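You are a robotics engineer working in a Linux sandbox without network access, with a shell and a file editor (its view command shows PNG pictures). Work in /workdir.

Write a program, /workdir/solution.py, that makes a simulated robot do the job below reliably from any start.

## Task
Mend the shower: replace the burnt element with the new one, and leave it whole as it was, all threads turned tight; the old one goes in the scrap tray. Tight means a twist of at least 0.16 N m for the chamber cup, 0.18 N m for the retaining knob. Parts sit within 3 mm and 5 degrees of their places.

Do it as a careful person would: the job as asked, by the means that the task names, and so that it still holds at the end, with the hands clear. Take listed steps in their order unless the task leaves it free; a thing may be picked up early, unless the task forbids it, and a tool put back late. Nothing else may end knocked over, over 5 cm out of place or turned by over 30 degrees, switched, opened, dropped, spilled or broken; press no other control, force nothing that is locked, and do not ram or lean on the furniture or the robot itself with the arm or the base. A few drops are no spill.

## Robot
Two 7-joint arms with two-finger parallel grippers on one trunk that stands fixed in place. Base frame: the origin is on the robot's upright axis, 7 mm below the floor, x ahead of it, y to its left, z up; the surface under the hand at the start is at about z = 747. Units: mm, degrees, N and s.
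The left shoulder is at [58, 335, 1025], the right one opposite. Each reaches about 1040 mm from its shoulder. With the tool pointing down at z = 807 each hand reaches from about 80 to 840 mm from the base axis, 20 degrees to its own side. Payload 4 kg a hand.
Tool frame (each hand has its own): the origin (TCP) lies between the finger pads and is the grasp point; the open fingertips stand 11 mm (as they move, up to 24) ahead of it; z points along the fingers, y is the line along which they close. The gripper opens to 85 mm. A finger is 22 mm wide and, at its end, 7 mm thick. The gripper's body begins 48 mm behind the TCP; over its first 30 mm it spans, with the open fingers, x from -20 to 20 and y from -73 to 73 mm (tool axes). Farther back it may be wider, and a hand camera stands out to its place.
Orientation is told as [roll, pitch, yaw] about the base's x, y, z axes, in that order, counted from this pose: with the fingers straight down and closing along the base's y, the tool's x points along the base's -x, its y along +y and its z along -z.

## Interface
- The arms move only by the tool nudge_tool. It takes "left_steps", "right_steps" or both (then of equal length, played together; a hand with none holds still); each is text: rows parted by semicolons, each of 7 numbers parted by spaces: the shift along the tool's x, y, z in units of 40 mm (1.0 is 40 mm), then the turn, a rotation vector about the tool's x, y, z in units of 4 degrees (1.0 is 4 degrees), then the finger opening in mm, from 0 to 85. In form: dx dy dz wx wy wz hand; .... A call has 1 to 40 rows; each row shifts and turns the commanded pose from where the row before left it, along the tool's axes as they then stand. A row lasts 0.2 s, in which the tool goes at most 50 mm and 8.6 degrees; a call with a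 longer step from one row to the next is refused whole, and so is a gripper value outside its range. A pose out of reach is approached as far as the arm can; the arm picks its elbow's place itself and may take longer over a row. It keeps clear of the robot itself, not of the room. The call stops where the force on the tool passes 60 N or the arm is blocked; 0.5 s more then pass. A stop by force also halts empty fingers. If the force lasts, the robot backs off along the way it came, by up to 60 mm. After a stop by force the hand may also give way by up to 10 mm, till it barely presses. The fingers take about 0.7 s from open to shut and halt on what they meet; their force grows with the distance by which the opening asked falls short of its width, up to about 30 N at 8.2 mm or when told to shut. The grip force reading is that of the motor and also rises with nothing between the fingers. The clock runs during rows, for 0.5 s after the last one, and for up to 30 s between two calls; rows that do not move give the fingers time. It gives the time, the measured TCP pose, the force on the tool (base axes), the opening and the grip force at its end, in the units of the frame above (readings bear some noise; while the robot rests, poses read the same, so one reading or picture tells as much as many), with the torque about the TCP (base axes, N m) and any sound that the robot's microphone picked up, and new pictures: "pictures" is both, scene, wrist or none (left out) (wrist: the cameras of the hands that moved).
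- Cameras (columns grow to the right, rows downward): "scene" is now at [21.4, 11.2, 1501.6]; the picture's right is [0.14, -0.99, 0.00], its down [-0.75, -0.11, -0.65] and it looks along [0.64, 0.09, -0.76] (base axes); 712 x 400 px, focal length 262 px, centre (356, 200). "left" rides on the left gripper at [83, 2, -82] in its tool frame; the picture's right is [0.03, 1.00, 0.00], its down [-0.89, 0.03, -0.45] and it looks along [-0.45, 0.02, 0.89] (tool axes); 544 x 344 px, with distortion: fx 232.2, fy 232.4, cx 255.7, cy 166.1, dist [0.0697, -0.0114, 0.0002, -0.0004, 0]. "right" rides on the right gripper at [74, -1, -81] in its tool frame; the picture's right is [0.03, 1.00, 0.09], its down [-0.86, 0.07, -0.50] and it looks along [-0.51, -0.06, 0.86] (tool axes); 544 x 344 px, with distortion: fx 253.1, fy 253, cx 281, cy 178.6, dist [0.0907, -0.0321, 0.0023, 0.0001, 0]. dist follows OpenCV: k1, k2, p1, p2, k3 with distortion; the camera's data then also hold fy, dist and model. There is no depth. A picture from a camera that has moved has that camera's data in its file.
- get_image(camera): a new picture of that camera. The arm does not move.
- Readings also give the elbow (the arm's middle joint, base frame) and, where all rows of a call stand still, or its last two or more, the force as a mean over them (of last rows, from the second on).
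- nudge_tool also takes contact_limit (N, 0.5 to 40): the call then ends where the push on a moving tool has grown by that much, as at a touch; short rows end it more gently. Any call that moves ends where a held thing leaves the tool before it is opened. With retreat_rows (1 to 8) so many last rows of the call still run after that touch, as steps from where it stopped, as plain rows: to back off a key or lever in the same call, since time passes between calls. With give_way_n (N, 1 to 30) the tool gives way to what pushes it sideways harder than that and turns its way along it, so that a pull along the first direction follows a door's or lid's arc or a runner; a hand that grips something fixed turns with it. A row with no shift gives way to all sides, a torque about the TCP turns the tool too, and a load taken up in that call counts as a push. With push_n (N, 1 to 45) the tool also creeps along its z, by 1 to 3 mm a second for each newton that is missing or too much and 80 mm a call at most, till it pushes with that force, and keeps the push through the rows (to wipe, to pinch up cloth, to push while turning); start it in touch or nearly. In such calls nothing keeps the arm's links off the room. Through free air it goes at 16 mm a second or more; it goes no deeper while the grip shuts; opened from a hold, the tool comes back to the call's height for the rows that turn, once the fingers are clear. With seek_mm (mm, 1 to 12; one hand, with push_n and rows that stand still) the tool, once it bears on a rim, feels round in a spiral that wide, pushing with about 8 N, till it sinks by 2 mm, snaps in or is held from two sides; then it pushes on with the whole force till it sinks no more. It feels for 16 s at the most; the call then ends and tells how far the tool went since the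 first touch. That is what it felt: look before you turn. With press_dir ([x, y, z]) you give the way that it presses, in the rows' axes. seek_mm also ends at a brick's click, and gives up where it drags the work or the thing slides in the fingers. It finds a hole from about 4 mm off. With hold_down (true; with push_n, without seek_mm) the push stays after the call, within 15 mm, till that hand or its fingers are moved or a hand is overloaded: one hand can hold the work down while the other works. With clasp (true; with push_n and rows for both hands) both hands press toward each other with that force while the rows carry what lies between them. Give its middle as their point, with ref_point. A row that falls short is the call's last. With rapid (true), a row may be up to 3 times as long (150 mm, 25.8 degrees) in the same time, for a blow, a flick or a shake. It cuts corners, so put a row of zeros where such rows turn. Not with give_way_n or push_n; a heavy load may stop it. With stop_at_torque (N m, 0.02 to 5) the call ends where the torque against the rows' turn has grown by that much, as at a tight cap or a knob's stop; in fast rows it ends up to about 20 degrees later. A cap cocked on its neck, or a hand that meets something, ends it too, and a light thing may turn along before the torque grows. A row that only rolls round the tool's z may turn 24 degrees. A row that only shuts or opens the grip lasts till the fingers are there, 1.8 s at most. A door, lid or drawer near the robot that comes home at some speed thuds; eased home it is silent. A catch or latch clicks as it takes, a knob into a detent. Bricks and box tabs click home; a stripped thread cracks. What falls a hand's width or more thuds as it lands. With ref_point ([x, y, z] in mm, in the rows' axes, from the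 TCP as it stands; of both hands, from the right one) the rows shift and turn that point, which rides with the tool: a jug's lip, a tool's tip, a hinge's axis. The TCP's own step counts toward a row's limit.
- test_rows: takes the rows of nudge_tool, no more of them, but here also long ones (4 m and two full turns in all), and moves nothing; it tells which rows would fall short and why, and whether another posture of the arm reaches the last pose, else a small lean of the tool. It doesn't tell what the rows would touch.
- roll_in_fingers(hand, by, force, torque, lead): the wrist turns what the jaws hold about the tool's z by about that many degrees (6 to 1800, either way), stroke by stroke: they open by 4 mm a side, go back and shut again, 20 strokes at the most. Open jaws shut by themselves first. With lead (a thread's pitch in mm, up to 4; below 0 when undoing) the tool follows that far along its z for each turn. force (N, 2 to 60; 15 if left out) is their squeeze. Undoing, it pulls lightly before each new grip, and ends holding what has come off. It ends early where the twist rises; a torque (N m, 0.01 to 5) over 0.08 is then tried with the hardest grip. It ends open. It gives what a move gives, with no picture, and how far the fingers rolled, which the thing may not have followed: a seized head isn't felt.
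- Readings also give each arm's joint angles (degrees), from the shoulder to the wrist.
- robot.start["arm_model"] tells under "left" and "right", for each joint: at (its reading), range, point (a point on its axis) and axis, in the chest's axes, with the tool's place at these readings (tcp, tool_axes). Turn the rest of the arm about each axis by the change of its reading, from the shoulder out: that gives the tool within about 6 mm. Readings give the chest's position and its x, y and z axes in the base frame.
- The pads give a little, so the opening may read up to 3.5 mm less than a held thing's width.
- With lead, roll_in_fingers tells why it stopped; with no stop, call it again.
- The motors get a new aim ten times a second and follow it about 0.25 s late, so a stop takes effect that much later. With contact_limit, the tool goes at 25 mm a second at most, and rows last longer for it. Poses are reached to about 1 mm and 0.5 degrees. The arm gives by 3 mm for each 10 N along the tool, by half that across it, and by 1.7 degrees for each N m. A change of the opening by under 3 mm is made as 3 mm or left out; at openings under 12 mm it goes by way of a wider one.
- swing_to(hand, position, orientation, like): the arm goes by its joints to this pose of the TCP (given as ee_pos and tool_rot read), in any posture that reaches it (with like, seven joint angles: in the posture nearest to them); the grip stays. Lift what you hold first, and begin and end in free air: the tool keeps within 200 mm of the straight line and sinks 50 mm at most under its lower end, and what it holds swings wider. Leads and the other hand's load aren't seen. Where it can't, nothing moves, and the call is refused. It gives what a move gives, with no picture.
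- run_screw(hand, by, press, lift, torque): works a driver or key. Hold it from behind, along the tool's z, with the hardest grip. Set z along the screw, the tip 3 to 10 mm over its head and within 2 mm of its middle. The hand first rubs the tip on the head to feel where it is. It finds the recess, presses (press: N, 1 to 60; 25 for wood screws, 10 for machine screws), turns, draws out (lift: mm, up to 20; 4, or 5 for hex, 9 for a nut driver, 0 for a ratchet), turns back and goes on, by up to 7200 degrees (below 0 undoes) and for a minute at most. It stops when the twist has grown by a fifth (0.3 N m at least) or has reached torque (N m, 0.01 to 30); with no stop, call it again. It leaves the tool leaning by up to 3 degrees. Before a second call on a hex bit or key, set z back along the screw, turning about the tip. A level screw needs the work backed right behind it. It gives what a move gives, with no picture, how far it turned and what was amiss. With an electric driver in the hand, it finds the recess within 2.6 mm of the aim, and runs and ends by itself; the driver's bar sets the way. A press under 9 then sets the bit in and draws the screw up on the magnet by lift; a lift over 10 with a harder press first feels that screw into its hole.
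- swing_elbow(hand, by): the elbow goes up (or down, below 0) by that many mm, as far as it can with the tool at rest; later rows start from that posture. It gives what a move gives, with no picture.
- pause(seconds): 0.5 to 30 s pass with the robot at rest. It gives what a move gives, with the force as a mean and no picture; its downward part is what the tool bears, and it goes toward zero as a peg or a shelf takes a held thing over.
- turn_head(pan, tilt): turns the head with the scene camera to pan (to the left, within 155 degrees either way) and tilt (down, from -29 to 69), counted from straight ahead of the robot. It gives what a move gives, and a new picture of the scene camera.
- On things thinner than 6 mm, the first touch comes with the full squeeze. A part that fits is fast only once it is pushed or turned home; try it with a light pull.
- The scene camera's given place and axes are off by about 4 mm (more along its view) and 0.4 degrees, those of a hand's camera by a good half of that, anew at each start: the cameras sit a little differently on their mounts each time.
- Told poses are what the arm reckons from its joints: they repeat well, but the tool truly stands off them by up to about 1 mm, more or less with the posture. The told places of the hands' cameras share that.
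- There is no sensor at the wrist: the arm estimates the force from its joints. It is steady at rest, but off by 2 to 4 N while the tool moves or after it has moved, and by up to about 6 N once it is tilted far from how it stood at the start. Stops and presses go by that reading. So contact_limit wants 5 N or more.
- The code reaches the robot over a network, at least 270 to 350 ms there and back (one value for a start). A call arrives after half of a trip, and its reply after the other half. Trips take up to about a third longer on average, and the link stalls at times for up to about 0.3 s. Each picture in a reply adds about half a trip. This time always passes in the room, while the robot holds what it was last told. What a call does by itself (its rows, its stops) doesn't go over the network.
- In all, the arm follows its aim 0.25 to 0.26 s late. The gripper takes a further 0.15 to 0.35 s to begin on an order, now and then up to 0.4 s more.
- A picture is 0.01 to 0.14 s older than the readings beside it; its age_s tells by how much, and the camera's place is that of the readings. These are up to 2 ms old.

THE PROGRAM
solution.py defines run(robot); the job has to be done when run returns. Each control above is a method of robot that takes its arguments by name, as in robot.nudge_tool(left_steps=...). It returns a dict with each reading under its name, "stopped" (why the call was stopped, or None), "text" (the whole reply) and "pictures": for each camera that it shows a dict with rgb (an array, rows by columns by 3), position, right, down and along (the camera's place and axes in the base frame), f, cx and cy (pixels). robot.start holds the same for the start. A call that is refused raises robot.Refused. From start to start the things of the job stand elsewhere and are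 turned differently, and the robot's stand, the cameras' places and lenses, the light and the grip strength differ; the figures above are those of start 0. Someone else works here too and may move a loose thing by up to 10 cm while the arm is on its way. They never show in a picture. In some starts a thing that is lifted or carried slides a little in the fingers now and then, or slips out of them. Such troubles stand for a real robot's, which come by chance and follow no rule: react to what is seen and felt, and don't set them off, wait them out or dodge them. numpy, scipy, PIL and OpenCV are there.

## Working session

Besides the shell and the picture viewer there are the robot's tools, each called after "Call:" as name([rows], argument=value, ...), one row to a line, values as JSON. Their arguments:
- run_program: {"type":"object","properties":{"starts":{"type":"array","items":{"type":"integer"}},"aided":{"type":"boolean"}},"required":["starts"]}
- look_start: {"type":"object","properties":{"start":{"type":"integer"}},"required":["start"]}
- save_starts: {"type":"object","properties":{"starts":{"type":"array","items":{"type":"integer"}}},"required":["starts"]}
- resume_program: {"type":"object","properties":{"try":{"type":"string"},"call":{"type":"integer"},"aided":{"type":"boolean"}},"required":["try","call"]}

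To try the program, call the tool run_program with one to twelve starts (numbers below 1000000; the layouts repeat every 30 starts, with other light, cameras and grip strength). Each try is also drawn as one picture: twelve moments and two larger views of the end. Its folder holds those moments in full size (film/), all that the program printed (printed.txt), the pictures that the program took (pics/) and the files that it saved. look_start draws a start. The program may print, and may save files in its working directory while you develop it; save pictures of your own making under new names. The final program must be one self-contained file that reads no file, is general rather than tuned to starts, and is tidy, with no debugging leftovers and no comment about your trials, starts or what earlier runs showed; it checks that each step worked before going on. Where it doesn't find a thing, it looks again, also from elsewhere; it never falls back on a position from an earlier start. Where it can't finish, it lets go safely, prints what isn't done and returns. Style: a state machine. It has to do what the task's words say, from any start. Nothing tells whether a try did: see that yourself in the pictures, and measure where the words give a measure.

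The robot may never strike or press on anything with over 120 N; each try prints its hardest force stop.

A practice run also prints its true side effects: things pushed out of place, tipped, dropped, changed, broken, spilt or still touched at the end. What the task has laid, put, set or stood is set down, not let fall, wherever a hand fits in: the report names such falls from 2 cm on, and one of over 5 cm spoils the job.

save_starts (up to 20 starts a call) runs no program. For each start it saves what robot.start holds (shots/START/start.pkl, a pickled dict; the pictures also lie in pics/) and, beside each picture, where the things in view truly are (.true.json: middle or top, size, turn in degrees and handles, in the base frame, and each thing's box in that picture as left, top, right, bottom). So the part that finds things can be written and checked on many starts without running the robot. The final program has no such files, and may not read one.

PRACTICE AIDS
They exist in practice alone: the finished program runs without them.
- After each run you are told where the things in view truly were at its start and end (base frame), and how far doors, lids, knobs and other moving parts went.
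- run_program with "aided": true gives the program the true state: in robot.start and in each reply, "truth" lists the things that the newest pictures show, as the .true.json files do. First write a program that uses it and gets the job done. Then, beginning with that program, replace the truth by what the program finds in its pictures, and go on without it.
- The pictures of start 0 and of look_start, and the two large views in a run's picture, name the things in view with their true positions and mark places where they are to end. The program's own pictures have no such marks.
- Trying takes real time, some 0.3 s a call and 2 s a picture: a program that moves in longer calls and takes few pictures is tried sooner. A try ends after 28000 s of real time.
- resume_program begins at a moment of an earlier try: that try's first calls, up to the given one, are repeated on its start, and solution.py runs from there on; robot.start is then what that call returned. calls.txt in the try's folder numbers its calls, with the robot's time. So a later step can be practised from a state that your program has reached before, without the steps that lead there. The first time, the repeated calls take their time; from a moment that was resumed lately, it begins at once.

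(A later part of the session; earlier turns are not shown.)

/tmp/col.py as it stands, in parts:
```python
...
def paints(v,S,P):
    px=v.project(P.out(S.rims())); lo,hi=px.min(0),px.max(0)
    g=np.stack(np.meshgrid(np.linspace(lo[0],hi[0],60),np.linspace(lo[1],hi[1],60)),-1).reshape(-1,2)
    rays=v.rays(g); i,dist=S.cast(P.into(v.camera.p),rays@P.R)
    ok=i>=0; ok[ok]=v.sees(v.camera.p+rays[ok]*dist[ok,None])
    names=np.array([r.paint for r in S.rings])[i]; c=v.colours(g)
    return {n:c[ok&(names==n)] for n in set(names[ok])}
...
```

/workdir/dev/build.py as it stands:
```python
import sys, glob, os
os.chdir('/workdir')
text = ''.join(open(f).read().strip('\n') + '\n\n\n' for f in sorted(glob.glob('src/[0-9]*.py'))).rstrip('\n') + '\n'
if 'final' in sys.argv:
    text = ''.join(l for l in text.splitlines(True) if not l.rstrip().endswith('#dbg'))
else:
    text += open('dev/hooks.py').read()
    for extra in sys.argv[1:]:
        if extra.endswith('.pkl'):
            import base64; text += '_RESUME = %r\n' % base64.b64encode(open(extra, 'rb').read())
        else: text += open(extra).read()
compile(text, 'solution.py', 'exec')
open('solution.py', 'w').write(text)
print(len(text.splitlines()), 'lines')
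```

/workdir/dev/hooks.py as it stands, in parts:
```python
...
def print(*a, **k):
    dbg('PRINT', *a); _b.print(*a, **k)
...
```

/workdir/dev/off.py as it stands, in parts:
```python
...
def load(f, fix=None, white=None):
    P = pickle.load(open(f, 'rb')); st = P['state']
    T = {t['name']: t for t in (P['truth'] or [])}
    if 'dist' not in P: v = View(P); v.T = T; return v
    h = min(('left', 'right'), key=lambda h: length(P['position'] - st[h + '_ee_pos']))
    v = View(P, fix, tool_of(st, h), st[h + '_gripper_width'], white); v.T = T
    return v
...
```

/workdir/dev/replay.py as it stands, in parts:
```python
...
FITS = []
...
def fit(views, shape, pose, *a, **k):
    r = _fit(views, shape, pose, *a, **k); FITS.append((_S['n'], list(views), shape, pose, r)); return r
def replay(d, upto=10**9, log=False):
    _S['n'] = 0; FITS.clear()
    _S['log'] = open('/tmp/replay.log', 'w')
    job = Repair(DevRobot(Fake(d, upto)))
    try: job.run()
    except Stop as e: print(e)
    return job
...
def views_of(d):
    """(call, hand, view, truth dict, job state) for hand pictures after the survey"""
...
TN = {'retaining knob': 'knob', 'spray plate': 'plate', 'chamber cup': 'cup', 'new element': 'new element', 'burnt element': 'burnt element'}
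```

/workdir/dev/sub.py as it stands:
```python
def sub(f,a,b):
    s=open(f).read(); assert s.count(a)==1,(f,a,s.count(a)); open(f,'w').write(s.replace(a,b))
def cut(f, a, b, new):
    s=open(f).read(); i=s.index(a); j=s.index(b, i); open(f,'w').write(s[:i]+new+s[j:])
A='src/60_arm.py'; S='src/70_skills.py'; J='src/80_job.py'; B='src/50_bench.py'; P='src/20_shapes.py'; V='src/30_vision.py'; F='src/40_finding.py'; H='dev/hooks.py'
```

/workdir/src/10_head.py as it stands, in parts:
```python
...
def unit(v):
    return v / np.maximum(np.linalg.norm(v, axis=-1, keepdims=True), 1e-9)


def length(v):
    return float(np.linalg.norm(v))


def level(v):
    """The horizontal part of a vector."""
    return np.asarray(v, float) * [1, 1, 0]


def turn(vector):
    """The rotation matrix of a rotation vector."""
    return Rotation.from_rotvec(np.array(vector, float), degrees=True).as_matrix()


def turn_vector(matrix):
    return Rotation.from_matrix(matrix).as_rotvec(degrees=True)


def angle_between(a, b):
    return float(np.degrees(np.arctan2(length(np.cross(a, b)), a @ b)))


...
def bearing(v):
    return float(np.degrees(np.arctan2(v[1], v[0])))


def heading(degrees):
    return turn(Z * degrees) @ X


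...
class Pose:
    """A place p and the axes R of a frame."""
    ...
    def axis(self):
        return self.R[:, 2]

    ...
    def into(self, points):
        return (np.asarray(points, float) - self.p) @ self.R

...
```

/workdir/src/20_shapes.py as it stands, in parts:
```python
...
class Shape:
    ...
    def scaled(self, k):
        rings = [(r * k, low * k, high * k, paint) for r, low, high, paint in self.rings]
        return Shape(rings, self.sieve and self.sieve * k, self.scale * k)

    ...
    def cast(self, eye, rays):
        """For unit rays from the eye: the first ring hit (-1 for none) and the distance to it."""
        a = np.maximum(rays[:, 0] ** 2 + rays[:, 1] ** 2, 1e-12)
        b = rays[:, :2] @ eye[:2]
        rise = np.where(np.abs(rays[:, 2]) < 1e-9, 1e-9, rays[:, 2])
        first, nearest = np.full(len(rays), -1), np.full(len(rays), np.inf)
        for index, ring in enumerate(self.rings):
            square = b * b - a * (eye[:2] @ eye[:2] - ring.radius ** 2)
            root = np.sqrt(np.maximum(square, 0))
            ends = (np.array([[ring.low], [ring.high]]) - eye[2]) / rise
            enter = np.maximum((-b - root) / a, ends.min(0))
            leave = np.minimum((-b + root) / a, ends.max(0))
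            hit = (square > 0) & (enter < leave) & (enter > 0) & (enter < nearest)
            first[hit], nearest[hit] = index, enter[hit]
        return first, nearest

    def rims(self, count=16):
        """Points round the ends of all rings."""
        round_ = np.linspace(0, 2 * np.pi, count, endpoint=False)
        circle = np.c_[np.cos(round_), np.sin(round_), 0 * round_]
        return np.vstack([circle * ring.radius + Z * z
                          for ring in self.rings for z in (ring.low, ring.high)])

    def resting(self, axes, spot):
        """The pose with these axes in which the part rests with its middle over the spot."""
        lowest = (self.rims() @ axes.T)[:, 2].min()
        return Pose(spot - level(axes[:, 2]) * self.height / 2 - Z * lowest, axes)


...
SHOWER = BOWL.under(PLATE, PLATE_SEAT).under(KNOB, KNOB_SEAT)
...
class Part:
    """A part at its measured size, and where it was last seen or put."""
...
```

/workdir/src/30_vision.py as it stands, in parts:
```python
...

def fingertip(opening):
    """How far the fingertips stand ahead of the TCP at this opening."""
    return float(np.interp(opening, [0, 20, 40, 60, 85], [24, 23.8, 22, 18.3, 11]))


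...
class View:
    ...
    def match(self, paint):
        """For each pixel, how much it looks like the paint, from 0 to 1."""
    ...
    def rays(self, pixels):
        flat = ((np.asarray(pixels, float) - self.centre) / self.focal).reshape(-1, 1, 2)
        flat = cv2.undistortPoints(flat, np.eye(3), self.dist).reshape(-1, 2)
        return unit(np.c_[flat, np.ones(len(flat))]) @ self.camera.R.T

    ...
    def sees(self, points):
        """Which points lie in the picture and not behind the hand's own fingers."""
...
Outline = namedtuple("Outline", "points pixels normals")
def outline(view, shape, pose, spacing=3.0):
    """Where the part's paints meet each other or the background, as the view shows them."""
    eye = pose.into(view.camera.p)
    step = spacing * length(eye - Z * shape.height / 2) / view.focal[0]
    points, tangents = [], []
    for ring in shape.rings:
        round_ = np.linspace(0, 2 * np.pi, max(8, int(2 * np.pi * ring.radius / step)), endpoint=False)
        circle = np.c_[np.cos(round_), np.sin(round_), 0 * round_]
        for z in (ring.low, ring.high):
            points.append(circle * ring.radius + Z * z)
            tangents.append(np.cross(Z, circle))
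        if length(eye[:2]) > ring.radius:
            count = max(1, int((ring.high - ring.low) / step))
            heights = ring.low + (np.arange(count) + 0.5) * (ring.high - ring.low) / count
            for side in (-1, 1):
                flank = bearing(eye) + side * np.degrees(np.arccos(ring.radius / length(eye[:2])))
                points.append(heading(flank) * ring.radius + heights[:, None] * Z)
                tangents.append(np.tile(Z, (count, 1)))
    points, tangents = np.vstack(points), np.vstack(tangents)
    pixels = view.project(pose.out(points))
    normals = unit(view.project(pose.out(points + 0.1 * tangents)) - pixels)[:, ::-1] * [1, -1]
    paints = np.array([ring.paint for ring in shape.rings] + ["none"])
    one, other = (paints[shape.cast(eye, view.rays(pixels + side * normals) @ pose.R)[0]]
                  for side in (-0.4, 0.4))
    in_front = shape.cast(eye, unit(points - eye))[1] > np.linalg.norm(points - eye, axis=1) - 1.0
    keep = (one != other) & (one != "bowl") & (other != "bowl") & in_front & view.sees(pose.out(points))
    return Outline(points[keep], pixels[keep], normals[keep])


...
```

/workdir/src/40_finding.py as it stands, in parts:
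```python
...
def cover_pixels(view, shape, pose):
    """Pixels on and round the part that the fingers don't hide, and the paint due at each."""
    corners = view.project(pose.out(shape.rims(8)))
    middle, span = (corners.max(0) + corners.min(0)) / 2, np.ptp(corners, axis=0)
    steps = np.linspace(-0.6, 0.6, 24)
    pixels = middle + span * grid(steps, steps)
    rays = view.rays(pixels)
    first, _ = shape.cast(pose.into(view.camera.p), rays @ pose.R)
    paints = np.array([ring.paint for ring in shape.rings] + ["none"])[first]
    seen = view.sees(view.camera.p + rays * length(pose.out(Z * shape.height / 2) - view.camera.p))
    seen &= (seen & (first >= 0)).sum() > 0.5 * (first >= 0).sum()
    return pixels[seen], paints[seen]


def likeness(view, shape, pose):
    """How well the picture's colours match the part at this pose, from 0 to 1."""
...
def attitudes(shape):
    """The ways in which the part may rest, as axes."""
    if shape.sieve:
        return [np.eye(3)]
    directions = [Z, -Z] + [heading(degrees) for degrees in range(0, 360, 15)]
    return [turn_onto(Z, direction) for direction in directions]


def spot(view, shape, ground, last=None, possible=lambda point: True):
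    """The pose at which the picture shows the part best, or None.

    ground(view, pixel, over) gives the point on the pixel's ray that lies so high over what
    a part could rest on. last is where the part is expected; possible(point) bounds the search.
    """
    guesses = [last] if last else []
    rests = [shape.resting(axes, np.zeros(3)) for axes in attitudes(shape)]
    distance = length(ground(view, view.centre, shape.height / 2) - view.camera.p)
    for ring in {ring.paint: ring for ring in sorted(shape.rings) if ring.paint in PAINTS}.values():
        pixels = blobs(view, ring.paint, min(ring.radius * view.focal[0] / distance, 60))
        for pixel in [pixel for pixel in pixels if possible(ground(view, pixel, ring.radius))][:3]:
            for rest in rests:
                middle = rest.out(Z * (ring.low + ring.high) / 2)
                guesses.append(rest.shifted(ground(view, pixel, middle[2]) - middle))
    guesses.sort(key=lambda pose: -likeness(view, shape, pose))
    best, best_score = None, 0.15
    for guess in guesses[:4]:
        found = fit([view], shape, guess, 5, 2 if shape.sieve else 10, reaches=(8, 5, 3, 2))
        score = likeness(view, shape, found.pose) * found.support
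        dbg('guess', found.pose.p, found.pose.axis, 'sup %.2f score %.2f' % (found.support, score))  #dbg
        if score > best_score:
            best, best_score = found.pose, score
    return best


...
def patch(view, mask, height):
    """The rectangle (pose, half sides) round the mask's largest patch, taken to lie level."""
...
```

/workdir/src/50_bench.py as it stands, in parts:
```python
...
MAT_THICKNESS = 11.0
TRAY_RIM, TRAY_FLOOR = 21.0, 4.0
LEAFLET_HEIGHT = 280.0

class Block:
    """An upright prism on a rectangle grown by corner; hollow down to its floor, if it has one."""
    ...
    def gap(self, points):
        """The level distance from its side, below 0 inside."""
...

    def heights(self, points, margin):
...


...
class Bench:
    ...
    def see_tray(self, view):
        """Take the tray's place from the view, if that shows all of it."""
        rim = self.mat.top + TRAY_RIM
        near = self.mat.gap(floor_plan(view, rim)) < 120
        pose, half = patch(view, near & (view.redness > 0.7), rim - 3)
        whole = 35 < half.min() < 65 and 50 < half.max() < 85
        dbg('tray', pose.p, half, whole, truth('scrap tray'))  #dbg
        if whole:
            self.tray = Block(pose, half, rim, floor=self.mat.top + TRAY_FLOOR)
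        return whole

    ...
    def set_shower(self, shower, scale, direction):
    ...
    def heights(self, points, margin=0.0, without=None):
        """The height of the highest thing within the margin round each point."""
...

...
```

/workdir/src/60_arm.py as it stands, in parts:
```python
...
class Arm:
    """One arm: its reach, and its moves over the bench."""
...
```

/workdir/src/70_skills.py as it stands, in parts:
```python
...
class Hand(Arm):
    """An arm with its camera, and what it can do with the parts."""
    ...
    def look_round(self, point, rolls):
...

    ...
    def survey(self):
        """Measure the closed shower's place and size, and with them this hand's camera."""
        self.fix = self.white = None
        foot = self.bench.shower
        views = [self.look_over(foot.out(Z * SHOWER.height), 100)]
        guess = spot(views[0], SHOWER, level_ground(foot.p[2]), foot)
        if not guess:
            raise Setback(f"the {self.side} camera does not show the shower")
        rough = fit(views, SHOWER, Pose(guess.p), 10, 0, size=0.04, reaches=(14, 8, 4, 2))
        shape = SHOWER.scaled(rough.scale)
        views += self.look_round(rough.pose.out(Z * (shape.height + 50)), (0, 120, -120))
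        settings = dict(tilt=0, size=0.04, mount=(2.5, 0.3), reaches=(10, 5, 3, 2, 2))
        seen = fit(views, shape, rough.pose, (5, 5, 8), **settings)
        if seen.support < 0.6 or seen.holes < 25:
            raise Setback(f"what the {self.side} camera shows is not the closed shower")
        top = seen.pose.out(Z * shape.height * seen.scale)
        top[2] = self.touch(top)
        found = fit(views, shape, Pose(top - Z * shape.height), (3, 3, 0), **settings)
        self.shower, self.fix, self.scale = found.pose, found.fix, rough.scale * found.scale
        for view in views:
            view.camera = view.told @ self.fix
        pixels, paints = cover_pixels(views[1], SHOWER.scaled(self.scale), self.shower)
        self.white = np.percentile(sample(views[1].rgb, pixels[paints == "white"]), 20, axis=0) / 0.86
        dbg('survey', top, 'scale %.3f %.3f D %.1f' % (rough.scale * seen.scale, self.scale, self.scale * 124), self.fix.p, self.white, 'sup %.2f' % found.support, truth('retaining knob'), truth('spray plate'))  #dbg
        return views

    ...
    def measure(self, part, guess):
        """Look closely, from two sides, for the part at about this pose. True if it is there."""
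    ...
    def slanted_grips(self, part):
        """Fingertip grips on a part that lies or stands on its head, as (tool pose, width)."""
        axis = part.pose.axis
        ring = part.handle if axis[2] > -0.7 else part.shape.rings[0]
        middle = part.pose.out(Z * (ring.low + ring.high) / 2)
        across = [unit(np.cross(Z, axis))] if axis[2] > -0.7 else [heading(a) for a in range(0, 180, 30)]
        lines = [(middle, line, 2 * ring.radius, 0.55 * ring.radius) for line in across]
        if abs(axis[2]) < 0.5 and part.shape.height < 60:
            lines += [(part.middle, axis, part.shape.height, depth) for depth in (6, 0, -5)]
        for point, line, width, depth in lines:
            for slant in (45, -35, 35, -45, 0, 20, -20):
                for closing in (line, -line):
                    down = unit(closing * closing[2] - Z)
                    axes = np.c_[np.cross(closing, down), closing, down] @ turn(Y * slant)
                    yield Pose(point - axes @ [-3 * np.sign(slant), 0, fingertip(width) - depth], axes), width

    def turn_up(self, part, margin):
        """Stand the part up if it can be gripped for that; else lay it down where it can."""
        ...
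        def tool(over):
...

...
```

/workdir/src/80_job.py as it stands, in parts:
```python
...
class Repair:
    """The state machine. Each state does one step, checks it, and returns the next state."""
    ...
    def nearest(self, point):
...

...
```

View /workdir/pics/m.png

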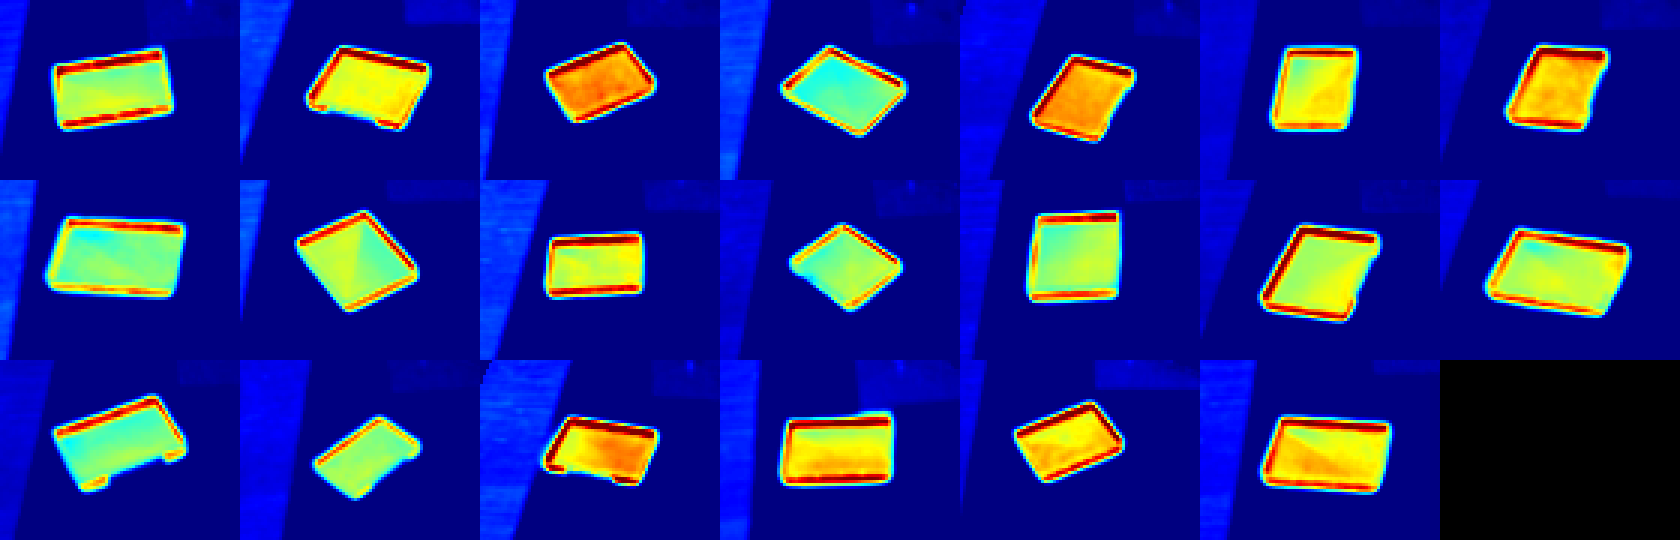

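```bash
cd /workdir && cat > /tmp/e4.py <<'EOF'
exec(open('dev/sub.py').read())
sub(B,"TRAY_RIM, TRAY_FLOOR = 21.0, 4.0\n","TRAY_HALF, TRAY_RIM, TRAY_FLOOR = (50.0, 63.0), 21.0, 4.0\n")
sub(B,'''        pose, half = patch(view, near & (view.redness > 0.7), rim - 3)
        whole = 35 < half.min() < 65 and 50 < half.max() < 85
''','''        patches = [patch(view, near & (view.redness > red), rim - 3) for red in (0.45, 0.55, 0.7, 0.85)]
        pose, half = min(patches, key=lambda found: length(np.sort(found[1]) - TRAY_HALF))
        whole = length(np.sort(half) - TRAY_HALF) < 13
''')
cut(S,"        rough = fit(views, SHOWER, Pose(guess.p)","        if seen.support < 0.6",'''        rough = fit(views, SHOWER, Pose(guess.p), 10, 0, reaches=(14, 8, 4, 2)).pose
        eye = views[0].camera.p
        views += self.look_round(rough.out(Z * (SHOWER.height + 55)), (0, 120, -120))
        # one view can't tell a small, near shower from a large, far one; the others decide
        size, rough = max(((k, fit(views, SHOWER.scaled(k), Pose(eye + (rough.p - eye) * k), 2, 0, reaches=(8, 4, 2),
                                   mount=(2.5, 0.3))) for k in np.arange(0.91, 1.1, 0.03)),
                          key=lambda sized: sized[1].support)
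        shape = SHOWER.scaled(size)
        settings = dict(tilt=0, size=0.04, mount=(2.5, 0.3), reaches=(10, 5, 3, 2, 2))
        seen = fit(views, shape, rough.pose, (5, 5, 8), **settings)
''')
s=open(S).read().replace("rough.scale *","size *"); open(S,'w').write(s)
sub(F,'''    guesses.sort(key=lambda pose: -likeness(view, shape, pose))
    best, best_score = None, 0.15
    for guess in guesses[:4]:''','''    guesses.sort(key=lambda pose: -likeness(view, shape, pose))
    standing = [pose for pose in guesses if abs(pose.axis[2]) > 0.9]
    lying = [pose for pose in guesses if abs(pose.axis[2]) < 0.9]
    best, best_score = None, 0.15
    for guess in standing[:3] + lying[:4] + ([last] if last else []):''')
sub(F,"    guesses = [last] if last else []\n","    guesses = []\n")
sub(S,'''        ring = part.handle if axis[2] > -0.7 else part.shape.rings[0]
        middle = part.pose.out(Z * (ring.low + ring.high) / 2)
        across = [unit(np.cross(Z, axis))] if axis[2] > -0.7 else [heading(a) for a in range(0, 180, 30)]
        lines = [(middle, line, 2 * ring.radius, 0.55 * ring.radius) for line in across]
        if abs(axis[2]) < 0.5 and part.shape.height < 60:
            lines += [(part.middle, axis, part.shape.height, depth) for depth in (6, 0, -5)]
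''','''        across = [unit(np.cross(Z, axis))] if axis[2] > -0.7 else [heading(a) for a in range(0, 180, 30)]

        def round_(ring):
            middle = part.pose.out(Z * (ring.low + ring.high) / 2)
            return [(middle, line, 2 * ring.radius, 0.55 * ring.radius) for line in across]

        lines = round_(part.handle) if axis[2] > -0.7 else []
        if abs(axis[2]) < 0.5 and part.shape.height < 60:
            lines += [(part.middle, axis, part.shape.height, depth) for depth in (6, 0, -5)]
        lines += round_(part.shape.rings[0])
''')
# creases
sub(P,'''        """For unit rays from the eye: the first ring hit (-1 for none) and the distance to it."""''','''        """For unit rays from the eye: the first ring hit (-1 for none), how far off, and whether on its end."""''')
sub(P,"        first, nearest = np.full(len(rays), -1), np.full(len(rays), np.inf)\n","        first, nearest, on_end = np.full(len(rays), -1), np.full(len(rays), np.inf), np.full(len(rays), False)\n")
sub(P,'''            first[hit], nearest[hit] = index, enter[hit]
        return first, nearest''','''            first[hit], nearest[hit], on_end[hit] = index, enter[hit], (enter == ends.min(0))[hit]
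        return first, nearest, on_end''')
sub(F,"    first, _ = shape.cast(pose.into(view.camera.p), rays @ pose.R)\n","    first = shape.cast(pose.into(view.camera.p), rays @ pose.R)[0]\n")
cut(V,"    one, other = (paints[shape.cast","    return Outline(points[keep], pixels[keep], normals[keep])",'''    sides = [shape.cast(eye, view.rays(pixels + side * normals) @ pose.R) for side in (-0.4, 0.4)]
    one, other = (paints[first] for first, _, _ in sides)
    crease = (sides[0][2] != sides[1][2]) & np.isin(one, CREASED) & (shape.sieve is None)
    in_front = shape.cast(eye, unit(points - eye))[1] > np.linalg.norm(points - eye, axis=1) - 1.0
    keep = ((one != other) | crease) & (one != "bowl") & (other != "bowl") & in_front & view.sees(pose.out(points))
''')
sub(V,"\n\ndef fingertip",'CREASED = ["blue", "grey"]     # where the edge between a side and an end face shows clearly\n\n\ndef fingertip')
EOF
python3 /tmp/e4.py; cat > dev/tm.py <<'EOF'
# offline test of Hand.measure on recorded view pairs
exec(open('/workdir/dev/replay.py').read())
import re
RN={v:k for k,v in TN.items()}
def cases(pattern, names):
    for d in sorted(glob.glob(pattern)):
        want={}
        for l in open(d+'/log.txt'):
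            m=re.match(r'\[(\d+) \d+\] measure ([a-z ]+) \[',l)
            if m and m[2] in names: want[int(m[1])]=m[2]
        if not want: continue
        prev=None; seen=Counter()
        for n,h,v,T,job in views_of(d):
            if n in want and RN[want[n]] in T:
                t=T[RN[want[n]]]; key=(want[n],tuple(np.round(np.array(t['centre'])/8)))
                seen[key]+=1
                if seen[key]==1: yield d,n,want[n],h,[prev,v],t,job
            prev=v
class Out(Exception): pass
def trial(name,h,views,t,job):
    part=job['parts'].get(name) or Part(name,job['scale'],Pose(np.zeros(3)))
    it=iter(views)
    def look_from(*a):
        try: return next(it)
        except StopIteration: raise Out()
    h.look_from=look_from
    FITS.clear()
    guess=Pose(np.array(t['centre'])+[12,-15,-part.shape.height/2])
    try: ok=h.measure(part,guess)
    except Out: ok=False
    f=FITS[-1][-1]
    return ok, f, f.pose.out(Z*part.shape.height/2)-t['centre'], angle_between(f.pose.axis,Z), np.mean([likeness(v,part.shape,f.pose) for v in views])
if __name__=='__main__':
    for d,n,name,h,views,t,job in cases(sys.argv[1], sys.argv[2].split(',')):
        out=''
        for CREASED in eval(sys.argv[3]):
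            t0=time.time(); ok,f,err,tilt,al=trial(name,h,views,t,job)
            out+=' | %d sup %.2f like %.2f err %s tilt %.0f/%d'%(ok,f.support,al,err.round(1),tilt,t['tilt'])
        print(d[5:],n,name,out,'%.1fs'%(time.time()-t0))
EOF
python3 dev/tm.py 'runs/02[12]_*' knob,cup '[[],["blue","grey"]]'; python3 dev/tm.py 'runs/022_*' 'new element,burnt element' '[[],["cream","char"]]'
```

```text
022_start103 496 cup  | 1 sup 0.98 like 0.66 err [ 1.  -0.2 -1.4] tilt 0/0 | 1 sup 0.92 like 0.66 err [  1.   -0.3 -28.4] tilt 180/0 0.4s
022_start103 569 knob  | 1 sup 0.87 like 0.40 err [ 0.6 -0.7 -2. ] tilt 0/0 | 1 sup 0.87 like 0.40 err [ 0.6 -0.7 -2.1] tilt 0/0 0.5s
022_start106 251 cup  | 1 sup 0.95 like 0.55 err [ 0.3 -0.8 -0.3] tilt 0/0 | 1 sup 0.95 like 0.55 err [  0.4  -0.9 -26.3] tilt 180/0 0.4s
022_start106 330 knob  | 1 sup 0.87 like 0.60 err [ 0.1 -0.3 -1.2] tilt 0/0 | 1 sup 0.89 like 0.60 err [ 0.1 -0.3 -1.2] tilt 180/0 0.4s
022_start110 255 cup  | 1 sup 0.89 like 0.67 err [ 1.1 -0.4 -0.5] tilt 0/0 | 1 sup 0.83 like 0.67 err [ 1.1 -0.4 -0.7] tilt 0/0 0.5s
022_start110 330 knob  | 1 sup 0.93 like 0.63 err [ 0.6  0.3 -0.8] tilt 0/0 | 1 sup 0.91 like 0.64 err [ 0.6  0.3 -0.9] tilt 180/0 0.4s
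022_start100 36 new element  | 1 sup 0.74 like 0.51 err [-0.5  0.2 -0. ] tilt 85/86 | 1 sup 0.75 like 0.51 err [-0.6  0.2  0.2] tilt 85/86 0.6s
022_start100 52 new element  | 1 sup 0.90 like 0.49 err [0.4 1.5 0.3] tilt 85/86 | 1 sup 0.84 like 0.49 err [0.4 1.6 0.3] tilt 85/86 0.6s
022_start100 68 new element  | 1 sup 0.84 like 0.54 err [ 0.1  0.4 -0.7] tilt 0/0 | 1 sup 0.88 like 0.54 err [ 0.2  0.3 -0.8] tilt 0/0 0.6s
022_start101 36 new element  | 1 sup 0.74 like 0.57 err [-1.7 -0.5 -1. ] tilt 85/86 | 1 sup 0.75 like 0.57 err [-1.7 -0.7 -0.7] tilt 85/86 0.6s
022_start101 52 new element  | 1 sup 0.83 like 0.57 err [-1.2 -0.3 -0.3] tilt 85/86 | 1 sup 0.78 like 0.57 err [-1.3 -0.1 -0.3] tilt 85/86 0.6s
022_start101 68 new element  | 1 sup 0.85 like 0.61 err [-1.2 -0.4 -0.6] tilt 0/0 | 1 sup 0.88 like 0.61 err [-1.1 -0.4 -0.6] tilt 0/0 0.6s
022_start101 244 burnt element  | 1 sup 0.71 like 0.45 err [-0.8 -1.  -0.6] tilt 85/86 | 1 sup 0.72 like 0.45 err [-1.  -1.3 -0.7] tilt 85/86 0.6s
022_start102 36 new element  | 1 sup 0.79 like 0.62 err [ 0.8 -0.6 -0.7] tilt 85/86 | 1 sup 0.80 like 0.62 err [ 0.9 -0.6 -0.7] tilt 85/86 0.6s
022_start102 52 new element  | 1 sup 0.87 like 0.66 err [-0.5  0.1 -1.5] tilt 85/86 | 1 sup 0.82 like 0.66 err [-0.5  0.2 -1.4] tilt 85/86 0.6s
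022_start102 68 new element  | 1 sup 0.82 like 0.66 err [ 0.6 -0.8 -2. ] tilt 0/0 | 1 sup 0.84 like 0.66 err [ 0.6 -0.9 -2.2] tilt 0/0 0.6s
022_start102 149 burnt element  | 1 sup 0.84 like 0.45 err [ 0.3 -0.7 -1.4] tilt 0/0 | 1 sup 0.83 like 0.45 err [ 0.3 -0.8 -1.4] tilt 0/0 0.5s
022_start102 187 burnt element  | 0 sup 0.34 like 0.21 err [16.4 -8.4  9.3] tilt 16/64 | 0 sup 0.39 like 0.35 err [-4.  -2.6  3.3] tilt 79/64 0.6s
022_start102 207 burnt element  | 1 sup 0.71 like 0.38 err [-0.8  0.4 -1.5] tilt 0/0 | 1 sup 0.74 like 0.38 err [-0.7  0.4 -1.3] tilt 0/0 0.5s
022_start102 247 burnt element  | 1 sup 0.80 like 0.43 err [-0.5 -0.8 -1.9] tilt 0/0 | 1 sup 0.81 like 0.43 err [-0.5 -0.9 -2. ] tilt 0/0 0.5s
022_start103 36 new element  | 1 sup 0.74 like 0.53 err [ 0.3 -0.1 -1. ] tilt 85/86 | 1 sup 0.74 like 0.52 err [ 0.3 -0.2 -1.1] tilt 85/86 0.7s
022_start103 52 new element  | 1 sup 0.79 like 0.58 err [ 0.3  0.2 -0.3] tilt 85/86 | 1 sup 0.74 like 0.59 err [ 0.2  0.4 -0.3] tilt 85/86 0.6s
022_start103 68 new element  | 1 sup 0.79 like 0.64 err [ 0.7 -0.1 -2.1] tilt 0/0 | 1 sup 0.82 like 0.64 err [ 0.6 -0.2 -2.1] tilt 0/0 0.6s
022_start103 236 burnt element  | 1 sup 0.66 like 0.27 err [-0.6  0.4 -1.6] tilt 85/86 | 1 sup 0.62 like 0.27 err [-0.7  0.4 -1.8] tilt 85/86 0.6s
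022_start103 252 burnt element  | 1 sup 0.64 like 0.35 err [-0.4 -0.  -1.3] tilt 85/86 | 1 sup 0.61 like 0.35 err [-0.3  0.3 -1.5] tilt 85/86 0.6s
022_start103 268 burnt element  | 1 sup 0.77 like 0.56 err [-0.2 -0.4 -2.9] tilt 0/0 | 1 sup 0.78 like 0.56 err [-0.1 -0.4 -2.9] tilt 0/0 0.6s
022_start103 310 burnt element  | 1 sup 0.85 like 0.40 err [-0.1  0.4 -2.8] tilt 85/86 | 1 sup 0.85 like 0.40 err [-0.1  0.4 -2.9] tilt 85/86 0.5s
022_start103 336 burnt element  | 1 sup 0.72 like 0.35 err [-1.   0.2 -1.2] tilt 85/86 | 1 sup 0.66 like 0.35 err [-1.3  0.3 -1.6] tilt 85/86 0.6s
022_start103 352 burnt element  | 1 sup 0.78 like 0.39 err [-0.1 -0.7 -0.6] tilt 85/86 | 1 sup 0.79 like 0.39 err [-0.2 -0.9 -0.7] tilt 85/86 0.6s
022_start103 368 burnt element  | 1 sup 0.76 like 0.56 err [ 0.4 -0.5 -2.7] tilt 0/0 | 1 sup 0.77 like 0.56 err [ 0.4 -0.5 -2.7] tilt 0/0 0.6s
022_start103 404 burnt element  | 1 sup 0.74 like 0.38 err [ 0.8 -0.1  0.7] tilt 85/86 | 1 sup 0.74 like 0.38 err [ 1.  -0.2  0.5] tilt 85/86 0.6s
022_start103 420 burnt element  | 1 sup 0.78 like 0.37 err [-0.4 -1.  -0.1] tilt 85/86 | 1 sup 0.83 like 0.37 err [-0.4 -1.2 -0.2] tilt 85/86 0.5s
022_start103 436 burnt element  | 1 sup 0.75 like 0.56 err [ 0.3  0.1 -3. ] tilt 0/0 | 1 sup 0.78 like 0.56 err [ 0.3  0.1 -3. ] tilt 0/0 0.6s
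022_start104 36 new element  | 1 sup 0.74 like 0.53 err [-0.2 -0.8 -0.8] tilt 85/86 | 1 sup 0.75 like 0.53 err [-0.2 -0.8 -0.8] tilt 85/86 0.6s
022_start104 52 new element  | 1 sup 0.84 like 0.51 err [-0.2 -1.  -0. ] tilt 85/86 | 1 sup 0.78 like 0.51 err [-0.3 -0.8 -0. ] tilt 85/86 0.6s
022_start104 68 new element  | 1 sup 0.85 like 0.58 err [-0.2 -0.7 -1.5] tilt 0/0 | 1 sup 0.85 like 0.58 err [-0.2 -0.8 -1.5] tilt 0/0 0.6s
022_start104 229 burnt element  | 1 sup 0.83 like 0.45 err [-0.6 -0.4 -1.3] tilt 0/0 | 1 sup 0.83 like 0.45 err [-0.5 -0.4 -1.3] tilt 0/0 0.5s
022_start104 265 burnt element  | 1 sup 0.81 like 0.48 err [-0.3 -0.5  1.1] tilt 85/86 | 1 sup 0.81 like 0.47 err [-0.3 -0.6  1.3] tilt 85/86 0.5s
022_start104 281 burnt element  | 1 sup 0.81 like 0.58 err [-0.6 -0.1 -1.6] tilt 0/0 | 1 sup 0.83 like 0.58 err [-0.6 -0.1 -1.5] tilt 0/0 0.6s
022_start104 317 burnt element  | 1 sup 0.45 like 0.35 err [1.3 0.8 6. ] tilt 87/59 | 1 sup 0.74 like 0.37 err [-0.4 -0.1 -0.6] tilt 57/59 0.5s
022_start105 36 new element  | 1 sup 0.75 like 0.56 err [-0.7 -0.2  0.9] tilt 85/86 | 1 sup 0.78 like 0.55 err [-0.7 -0.3  1. ] tilt 85/86 0.6s
022_start105 52 new element  | 1 sup 0.87 like 0.68 err [-0.5  0.4  0.4] tilt 0/0 | 1 sup 0.87 like 0.68 err [-0.5  0.4  0.4] tilt 0/0 0.6s
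022_start105 131 burnt element  | 1 sup 0.82 like 0.43 err [0.1 0.2 0.9] tilt 85/86 | 1 sup 0.76 like 0.43 err [0.  0.1 0.9] tilt 85/86 0.6s
022_start105 150 burnt element  | 1 sup 0.72 like 0.43 err [0.6 0.7 0. ] tilt 85/86 | 1 sup 0.69 like 0.43 err [0.5 0.7 0.2] tilt 85/86 0.5s
022_start105 167 burnt element  | 1 sup 0.76 like 0.53 err [ 0.7  0.4 -0.7] tilt 0/0 | 1 sup 0.76 like 0.53 err [ 0.7  0.4 -0.6] tilt 0/0 0.6s
022_start105 205 burnt element  | 1 sup 0.80 like 0.48 err [ 0.5  0.9 -1.2] tilt 0/0 | 1 sup 0.81 like 0.48 err [ 0.5  0.8 -1.2] tilt 0/0 0.5s
022_start106 48 new element  | 1 sup 0.77 like 0.55 err [ 0.2 -0.  -0.1] tilt 85/86 | 1 sup 0.77 like 0.55 err [ 0.1  0.  -0. ] tilt 85/86 0.6s
022_start106 64 new element  | 1 sup 0.75 like 0.53 err [-0.6  0.8  0.1] tilt 85/86 | 1 sup 0.74 like 0.53 err [-0.6  0.9  0.1] tilt 85/86 0.6s
022_start106 80 new element  | 1 sup 0.85 like 0.64 err [ 0.5 -0.   0.1] tilt 0/0 | 1 sup 0.88 like 0.64 err [ 0.5 -0.   0.2] tilt 0/0 0.6s
022_start107 36 new element  | 1 sup 0.82 like 0.55 err [0.3 0.7 0.7] tilt 85/86 | 1 sup 0.77 like 0.55 err [0.4 0.7 0.4] tilt 85/86 0.6s
022_start107 52 new element  | 1 sup 0.84 like 0.62 err [-0.   1.1 -0.3] tilt 0/0 | 1 sup 0.88 like 0.62 err [-0.   1.1 -0.4] tilt 0/0 0.6s
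022_start107 131 burnt element  | 1 sup 0.79 like 0.41 err [-1.2 -0.4  0.2] tilt 85/86 | 1 sup 0.81 like 0.41 err [-1.3 -0.5 -0.3] tilt 85/86 0.5s
022_start107 150 burnt element  | 1 sup 0.73 like 0.42 err [-0.  -0.8 -0.5] tilt 85/86 | 1 sup 0.70 like 0.43 err [-0.1 -0.9 -0.8] tilt 85/86 0.6s
022_start107 166 burnt element  | 1 sup 0.81 like 0.48 err [-0.5 -0.8 -0.6] tilt 85/86 | 1 sup 0.75 like 0.48 err [-0.5 -0.8 -0.6] tilt 85/86 0.5s
022_start107 182 burnt element  | 1 sup 0.83 like 0.52 err [-0.2 -0.4 -2.3] tilt 0/0 | 1 sup 0.83 like 0.52 err [-0.2 -0.4 -2.4] tilt 0/0 0.6s
022_start107 218 burnt element  | 1 sup 0.87 like 0.45 err [ 0.5 -0.9 -1.9] tilt 0/0 | 1 sup 0.85 like 0.45 err [ 0.5 -0.9 -1.9] tilt 0/0 0.5s
022_start107 254 burnt element  | 1 sup 0.86 like 0.50 err [-0.1 -0.1 -2.2] tilt 0/0 | 1 sup 0.86 like 0.50 err [-0.1 -0.2 -2.2] tilt 0/0 0.5s
022_start110 36 new element  | 1 sup 0.71 like 0.59 err [ 0.  -0.1  0.6] tilt 85/86 | 1 sup 0.67 like 0.59 err [-0.1 -0.3  0.6] tilt 85/86 0.6s
022_start110 52 new element  | 1 sup 0.62 like 0.53 err [ 0.4 -1.4  0.7] tilt 85/86 | 1 sup 0.69 like 0.53 err [ 0.4 -1.6  0.8] tilt 85/86 0.6s
022_start110 68 new element  | 1 sup 0.85 like 0.55 err [ 0.5  0.  -0.4] tilt 0/0 | 1 sup 0.86 like 0.55 err [ 0.5  0.  -0.4] tilt 0/0 0.5s
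022_start118 36 new element  | 1 sup 0.79 like 0.49 err [-0.1 -0.1  1. ] tilt 85/86 | 1 sup 0.77 like 0.48 err [-0.1 -0.1  1.1] tilt 85/86 0.6s
```

```bash
cd /workdir && cat > /tmp/e5.py <<'EOF'
exec(open('dev/sub.py').read())
sub(P,'''(-1 for none), how far off, and whether on its end."""''','''(-1 for none) and the distance to it."""''')
sub(P,"        first, nearest, on_end = np.full(len(rays), -1), np.full(len(rays), np.inf), np.full(len(rays), False)\n","        first, nearest = np.full(len(rays), -1), np.full(len(rays), np.inf)\n")
sub(P,'''            first[hit], nearest[hit], on_end[hit] = index, enter[hit], (enter == ends.min(0))[hit]
        return first, nearest, on_end''','''            first[hit], nearest[hit] = index, enter[hit]
        return first, nearest''')
cut(V,"    sides = [shape.cast","    return Outline(points[keep], pixels[keep], normals[keep])",'''    one, other = (paints[shape.cast(eye, view.rays(pixels + side * normals) @ pose.R)[0]]
                  for side in (-0.4, 0.4))
    in_front = shape.cast(eye, unit(points - eye))[1] > np.linalg.norm(points - eye, axis=1) - 1.0
    keep = (one != other) & (one != "bowl") & (other != "bowl") & in_front & view.sees(pose.out(points))
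''')
sub(V,'CREASED = ["blue", "grey"]     # where the edge between a side and an end face shows clearly\n','')
sub(F,'''    directions = [Z, -Z] + [heading(degrees) for degrees in range(0, 360, 15)]
''','''    directions = [Z] + [heading(degrees) for degrees in range(0, 360, 15)]
    if shape.rings[-1].radius > shape.rings[0].radius:
        directions.append(-Z)
''')
EOF
python3 /tmp/e5.py; sed -n 8,18p src/30_vision.py; cat > dev/ts.py <<'EOF'
# offline: replay look_around on all recorded runs
exec(open('/workdir/dev/replay.py').read())
for d in sorted(glob.glob(sys.argv[1])):
    t0=time.time(); job=replay(d,30)
    L=[l for l in open('/tmp/replay.log') if 'survey' in l or 'PRINT' in l]
    print(d[5:], '%.0fs'%(time.time()-t0), [' '.join(l.split('scale')[1].split()[:4]) + ' ' + l.split('sup')[1][:5]+' T'+l.split()[-1] if 'scale' in l else l for l in L], ['%.2f'%f[-1].support for f in FITS if len(f[1])==4][-9:])
EOF
python3 dev/ts.py 'runs/022_*' | grep -v '^stop'
```

```text
    "cream": ((0.04, -0.14, -0.1), (0.07, 0.08, 0.4)),
    "coil": ((0.02, -0.05, -0.6), (0.08, 0.11, 0.4)),
    "brass": ((0.18, -0.8, -0.7), (0.18, 0.3, 0.6)),
    "char": ((0.16, -0.17, -1.2), (0.12, 0.11, 0.35)),
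}


def fingertip(opening):
    """How far the fingertips stand ahead of the TCP at this opening."""
    return float(np.interp(opening, [0, 20, 40, 60, 85], [24, 23.8, 22, 18.3, 11]))

022_start100 1s ['[6 25] PRINT stop at 7\n'] []
022_start101 1s ['[6 25] PRINT stop at 7\n'] []
022_start102 1s ['[6 25] PRINT stop at 7\n'] []
022_start103 1s ['[6 25] PRINT stop at 7\n'] []
022_start104 1s ['[6 25] PRINT stop at 7\n'] []
022_start105 1s ['[6 25] PRINT stop at 7\n'] []
022_start106 0s ['[5 21] PRINT stop at 6\n'] []
022_start107 1s ['[6 25] PRINT stop at 7\n'] []
022_start109 1s ['[6 25] PRINT stop at 7\n'] []
022_start110 1s ['[6 25] PRINT stop at 7\n'] []
022_start118 1s ['[6 25] PRINT stop at 7\n'] []
022_start129 1s ['[6 25] PRINT stop at 7\n'] []
```

```bash
cd /workdir && sed -i 's/^for d in sorted/Arm.miss=0\nfor d in sorted/' dev/ts.py && python3 dev/ts.py 'runs/022_*' | grep -v '^stop' | sed "s/'//g"
```

```text
022_start100 4s [0.947 0.946 D 117.4  0.92 T117.0, 0.955 0.957 D 118.6  0.92 T117.0, [30 75] PRINT stop at 31\n] [0.91, 0.92, 0.91, 0.92, 0.52, 0.42, 0.39, 0.92, 0.92]
022_start101 4s [0.993 0.993 D 123.2  0.92 T123.0, 0.984 0.985 D 122.2  0.94 T123.0, [30 79] PRINT stop at 31\n] [0.50, 0.92, 0.95, 0.93, 0.90, 0.83, 0.46, 0.95, 0.94]
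022_start102 4s [0.979 0.979 D 121.4  0.89 T121.0, 0.984 0.985 D 122.1  0.89 T121.0, [30 75] PRINT stop at 31\n] [0.81, 0.88, 0.89, 0.88, 0.53, 0.49, 0.43, 0.90, 0.89]
022_start103 4s [1.000 1.000 D 124.0  0.90 T123.0, 0.996 0.996 D 123.5  0.93 T123.0, [30 78] PRINT stop at 31\n] [0.49, 0.54, 0.94, 0.92, 0.91, 0.54, 0.47, 0.94, 0.93]
022_start104 4s [0.932 0.932 D 115.6  0.87 T116.0, 0.938 0.938 D 116.3  0.92 T116.0, [30 79] PRINT stop at 31\n] [0.93, 0.92, 0.90, 0.69, 0.44, 0.43, 0.41, 0.93, 0.92]
022_start105 4s [1.045 1.045 D 129.6  0.93 T130.0, 1.044 1.044 D 129.4  0.95 T130.0, [30 76] PRINT stop at 31\n] [0.32, 0.77, 0.86, 0.89, 0.96, 0.93, 0.86, 0.96, 0.95]
022_start106 0s [[4 20] PRINT stop at 5\n] []
022_start107 4s [0.981 0.982 D 121.7  0.92 T121.0, 0.980 0.979 D 121.4  0.91 T121.0, [30 76] PRINT stop at 31\n] [0.79, 0.82, 0.90, 0.89, 0.52, 0.43, 0.38, 0.91, 0.91]
022_start109 4s [0.931 0.929 D 115.2  0.88 T115.0, [27 68] PRINT stop at 28\n] [0.88, 0.87, 0.85, 0.49, 0.40, 0.32, 0.30, 0.35, 0.88]
022_start110 4s [0.967 0.968 D 120.0  0.92 T120.0, 0.967 0.966 D 119.8  0.90 T120.0, [30 78] PRINT stop at 31\n] [0.80, 0.91, 0.89, 0.86, 0.77, 0.43, 0.38, 0.90, 0.90]
022_start118 4s [1.025 1.025 D 127.1  0.94 T128.0, 1.030 1.028 D 127.5  0.86 T128.0, [30 74] PRINT stop at 31\n] [0.29, 0.42, 0.77, 0.88, 0.87, 0.86, 0.46, 0.87, 0.86]
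022_start129 4s [0.984 0.985 D 122.1  0.91 T122.0, [27 69] PRINT stop at 28\n] [0.91, 0.81, 0.85, 0.59, 0.56, 0.56, 0.45, 0.44, 0.90]
```

```bash
cd /workdir && cat > /tmp/a.py <<'EOF'
exec(open('/workdir/dev/replay.py').read())
Arm.miss=0
job = replay('runs/022_start129', 26)
for n, views, shape, pose, r in FITS[-12:]: print(n, len(views), pose.p, r.pose.p, '%.3f sup %.2f holes %d' % (r.scale*shape.scale, r.support, r.holes), r.fix.p, turn_vector(r.fix.R))
print(job.hands[0].shower.p)
EOF
python3 /tmp/a.py; python3 -c "
import json;print(json.dumps(json.load(open('/workdir/shots/28/pics/000_scene.true.json')))[:1500])"
```

```text
stop at 27
19 1 [697.12 -52.84 741.24] [702.57 -52.09 745.66] 1.000 sup 0.14 holes 5 [0. 0. 0.] [0. 0. 0.]
19 1 [659.5  -31.49 741.24] [656.15 -33.06 740.92] 1.000 sup 0.23 holes 4 [0. 0. 0.] [0. 0. 0.]
19 1 [625.13 -51.75 741.24] [627.57 -45.76 737.27] 1.000 sup 0.98 holes 65 [0. 0. 0.] [0. 0. 0.]
19 1 [627.57 -45.76 737.27] [628.73 -45.95 737.49] 1.000 sup 0.92 holes 65 [0. 0. 0.] [0. 0. 0.]
25 4 [633.1  -44.07 767.44] [635.22 -45.64 765.13] 0.910 sup 0.81 holes 47 [ 1.71  3.87 -1.12] [0.78 0.21 0.03]
25 4 [631.64 -44.7  757.46] [635.46 -45.66 755.9 ] 0.940 sup 0.85 holes 50 [ 2.    1.32 -1.48] [0.76 0.13 0.13]
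25 4 [630.19 -45.32 747.47] [633.36 -45.66 746.82] 0.970 sup 0.59 holes 33 [ 0.9   0.13 -0.62] [0.6  0.13 0.27]
25 4 [628.73 -45.95 737.49] [629.5  -44.94 737.75] 1.000 sup 0.56 holes 34 [-2.01 -1.32 -0.15] [-0.01  0.29  0.12]
25 4 [627.27 -46.57 727.51] [628.93 -45.12 728.52] 1.030 sup 0.56 holes 24 [-1.92 -4.89 -0.45] [-0.5   0.24  0.03]
25 4 [625.82 -47.2  717.53] [625.15 -49.17 719.24] 1.060 sup 0.45 holes 21 [ 0.99 -3.82  2.1 ] [-0.76 -0.05 -0.02]
25 4 [624.36 -47.82 707.55] [624.67 -49.16 709.99] 1.090 sup 0.44 holes 18 [ 0.62 -4.64  2.23] [-0.4  -0.02 -0.07]
25 4 [635.46 -45.66 755.9 ] [635.84 -45.63 741.82] 0.982 sup 0.90 holes 59 [ 1.8 -4.4 -1.2] [0.28 0.2  0.16]
[635.31 -46.01 741.37]
{"time_s": 0.0, "things": [{"name": "spray plate", "centre": [596.0, -140.0, 845.0], "size": [128.0, 128.0, 41.0], "yaw": -82.0, "tilt": 0, "foot_top_z": [824.0, 865.0], "box": [357, 188, 395, 219]}, {"name": "new element", "centre": [650.0, -237.0, 757.0], "size": [30.0, 30.0, 47.0], "yaw": -169.0, "tilt": 86, "foot_top_z": [737.0, 777.0], "box": [394, 199, 405, 207]}, {"name": "retaining knob", "centre": [596.0, -140.0, 880.0], "size": [33.0, 33.0, 29.0], "yaw": -82.0, "tilt": 0, "foot_top_z": [865.0, 894.0], "box": [371, 187, 382, 200]}, {"name": "scrap tray", "top": [733.0, 95.0, 747.0], "size": [115.0, 89.0], "yaw": 120.0}, {"name": "clamped shower body", "centre": [617.0, -137.0, 784.0], "size": [155.0, 188.0, 80.0], "yaw": -82.0, "tilt": 0, "foot_top_z": [743.0, 824.0], "box": [347, 184, 401, 239]}, {"name": "scrap tray", "centre": [733.0, 95.0, 754.0], "size": [123.0, 96.0, 22.0], "yaw": 120.0, "tilt": 0, "foot_top_z": [743.0, 765.0], "box": [289, 180, 328, 210]}]}
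```

```bash
cd /workdir && cat > dev/tg.py <<'EOF'
# offline: does turn_up find a plan for each layout (and moved elements)?
exec(open('/workdir/dev/replay.py').read())
import json
class Done(Exception): pass
rng=np.random.default_rng(0)
def make(n):
    st=pickle.load(open('shots/%d/start.pkl'%n,'rb'))
    T={}
    for c in ('left','right','scene'): T.update({t['name']:t for t in json.load(open('shots/%d/pics/000_%s.true.json'%(n,c)))['things']})
    class R: start=st
    job=Repair(R); b=job.bench; p=T['spray plate']; k=p['size'][0]/124; job.scale=k
    foot=np.array([*p['centre'][:2],p['foot_top_z'][0]-78.3*k]); d=p['yaw']+90
    b.mat=Block(Pose(foot+[145,0,0]),(268,340),foot[2]); b.set_shower(Pose(foot),k,d)
    t=T['scrap tray']; b.tray=Block(Pose(t.get('centre',t.get('top')),turn(Z*t['yaw'])),(62,49),foot[2]+21,floor=foot[2]+4)
    b.leaflet=Block(Pose(foot+[320,0,0]),(97,233),foot[2]+280,8)
    for name in ("burnt element", "cup", "plate", "knob"):
        b.parts[name]=Part(name,k,Pose(foot)); b.parts[name].mount(Pose(foot))
    for h in job.hands: h.shower=Pose(foot); h.scale=k
    return job,T
def plan(job,part,margin=6):
    h=job.nearest(part.pose.p)
    def rr(tool,width): raise Done('w%.0f slant%.0f'%(width,angle_between(tool.axis,-Z)))
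    h.reach_round=rr
    try: h.turn_up(part,margin)
    except (Done,Setback) as e: return str(e) if isinstance(e,Done) else 'NONE'
if __name__=='__main__':
  bad=0;tot=0
  for n in range(30):
    job,T=make(n); b=job.bench
    if 'new element' not in T: print(n,'no truth'); continue
    e=T['new element']; part=b.parts['new element']=Part('new element',job.scale,None)
    def put(c,yaw):
        c=np.array(c,float); c[2]=b.mat.top-11*(b.mat.gap(c)>0)
        part.pose=part.shape.resting(turn(Z*yaw)@turn(Y*(90-part.shape.taper)),c)
    put(e['centre'],e['yaw']-90); t0=time.time(); r=plan(job,part); dt=time.time()-t0
    out=[]
    for i in range(12):
        put(np.array(e['centre'])+heading(rng.uniform(0,360))*(rng.uniform(30,100) if i>3 else 0),rng.uniform(0,360))
        pts=part.pose.out(part.shape.rims())
        if (pts[:,2]-b.heights(pts,0,part)).min()<-1: continue
        tot+=1
        if plan(job,part)=='NONE': bad+=1; out.append(((part.middle-b.shower.p).round()[:2], round(bearing(part.pose.axis)), round(length(level(part.middle-job.hands[1].shoulder)))))
    print(n,r,'%.1fs'%dt,out)
  print(bad,tot)
EOF
python3 dev/tg.py
```

```text
0 w30 slant0 0.1s []
1 w24 slant0 0.1s []
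2 w29 slant0 0.1s []
3 w31 slant0 0.1s []
4 w44 slant5 0.1s [(array([-103.,  -55.]), -146, 531)]
5 w27 slant0 0.1s []
6 w28 slant45 0.1s []
7 w45 slant5 0.1s []
8 w31 slant35 0.1s []
9 w45 slant5 0.1s []
10 w27 slant45 0.1s []
11 w29 slant0 0.2s []
12 w28 slant0 0.1s []
13 w29 slant0 0.2s []
14 w27 slant45 0.1s []
15 w30 slant0 0.1s []
16 w28 slant0 0.2s []
17 w28 slant0 0.1s []
18 w44 slant5 0.1s []
19 w27 slant35 0.1s [(array([ 143., -213.]), 99, 734)]
20 w28 slant0 0.1s []
21 w30 slant0 0.1s []
22 w30 slant0 0.2s []
23 w30 slant35 0.1s []
24 w30 slant45 0.1s []
25 w28 slant0 0.1s [(array([-61., -99.]), -38, 556)]
26 w48 slant5 0.1s []
27 w30 slant35 0.1s []
28 w23 slant0 0.1s []
29 w29 slant0 0.1s []
3 325
```

```bash
cd /workdir && python3 dev/build.py
```

```text
1670 lines
```

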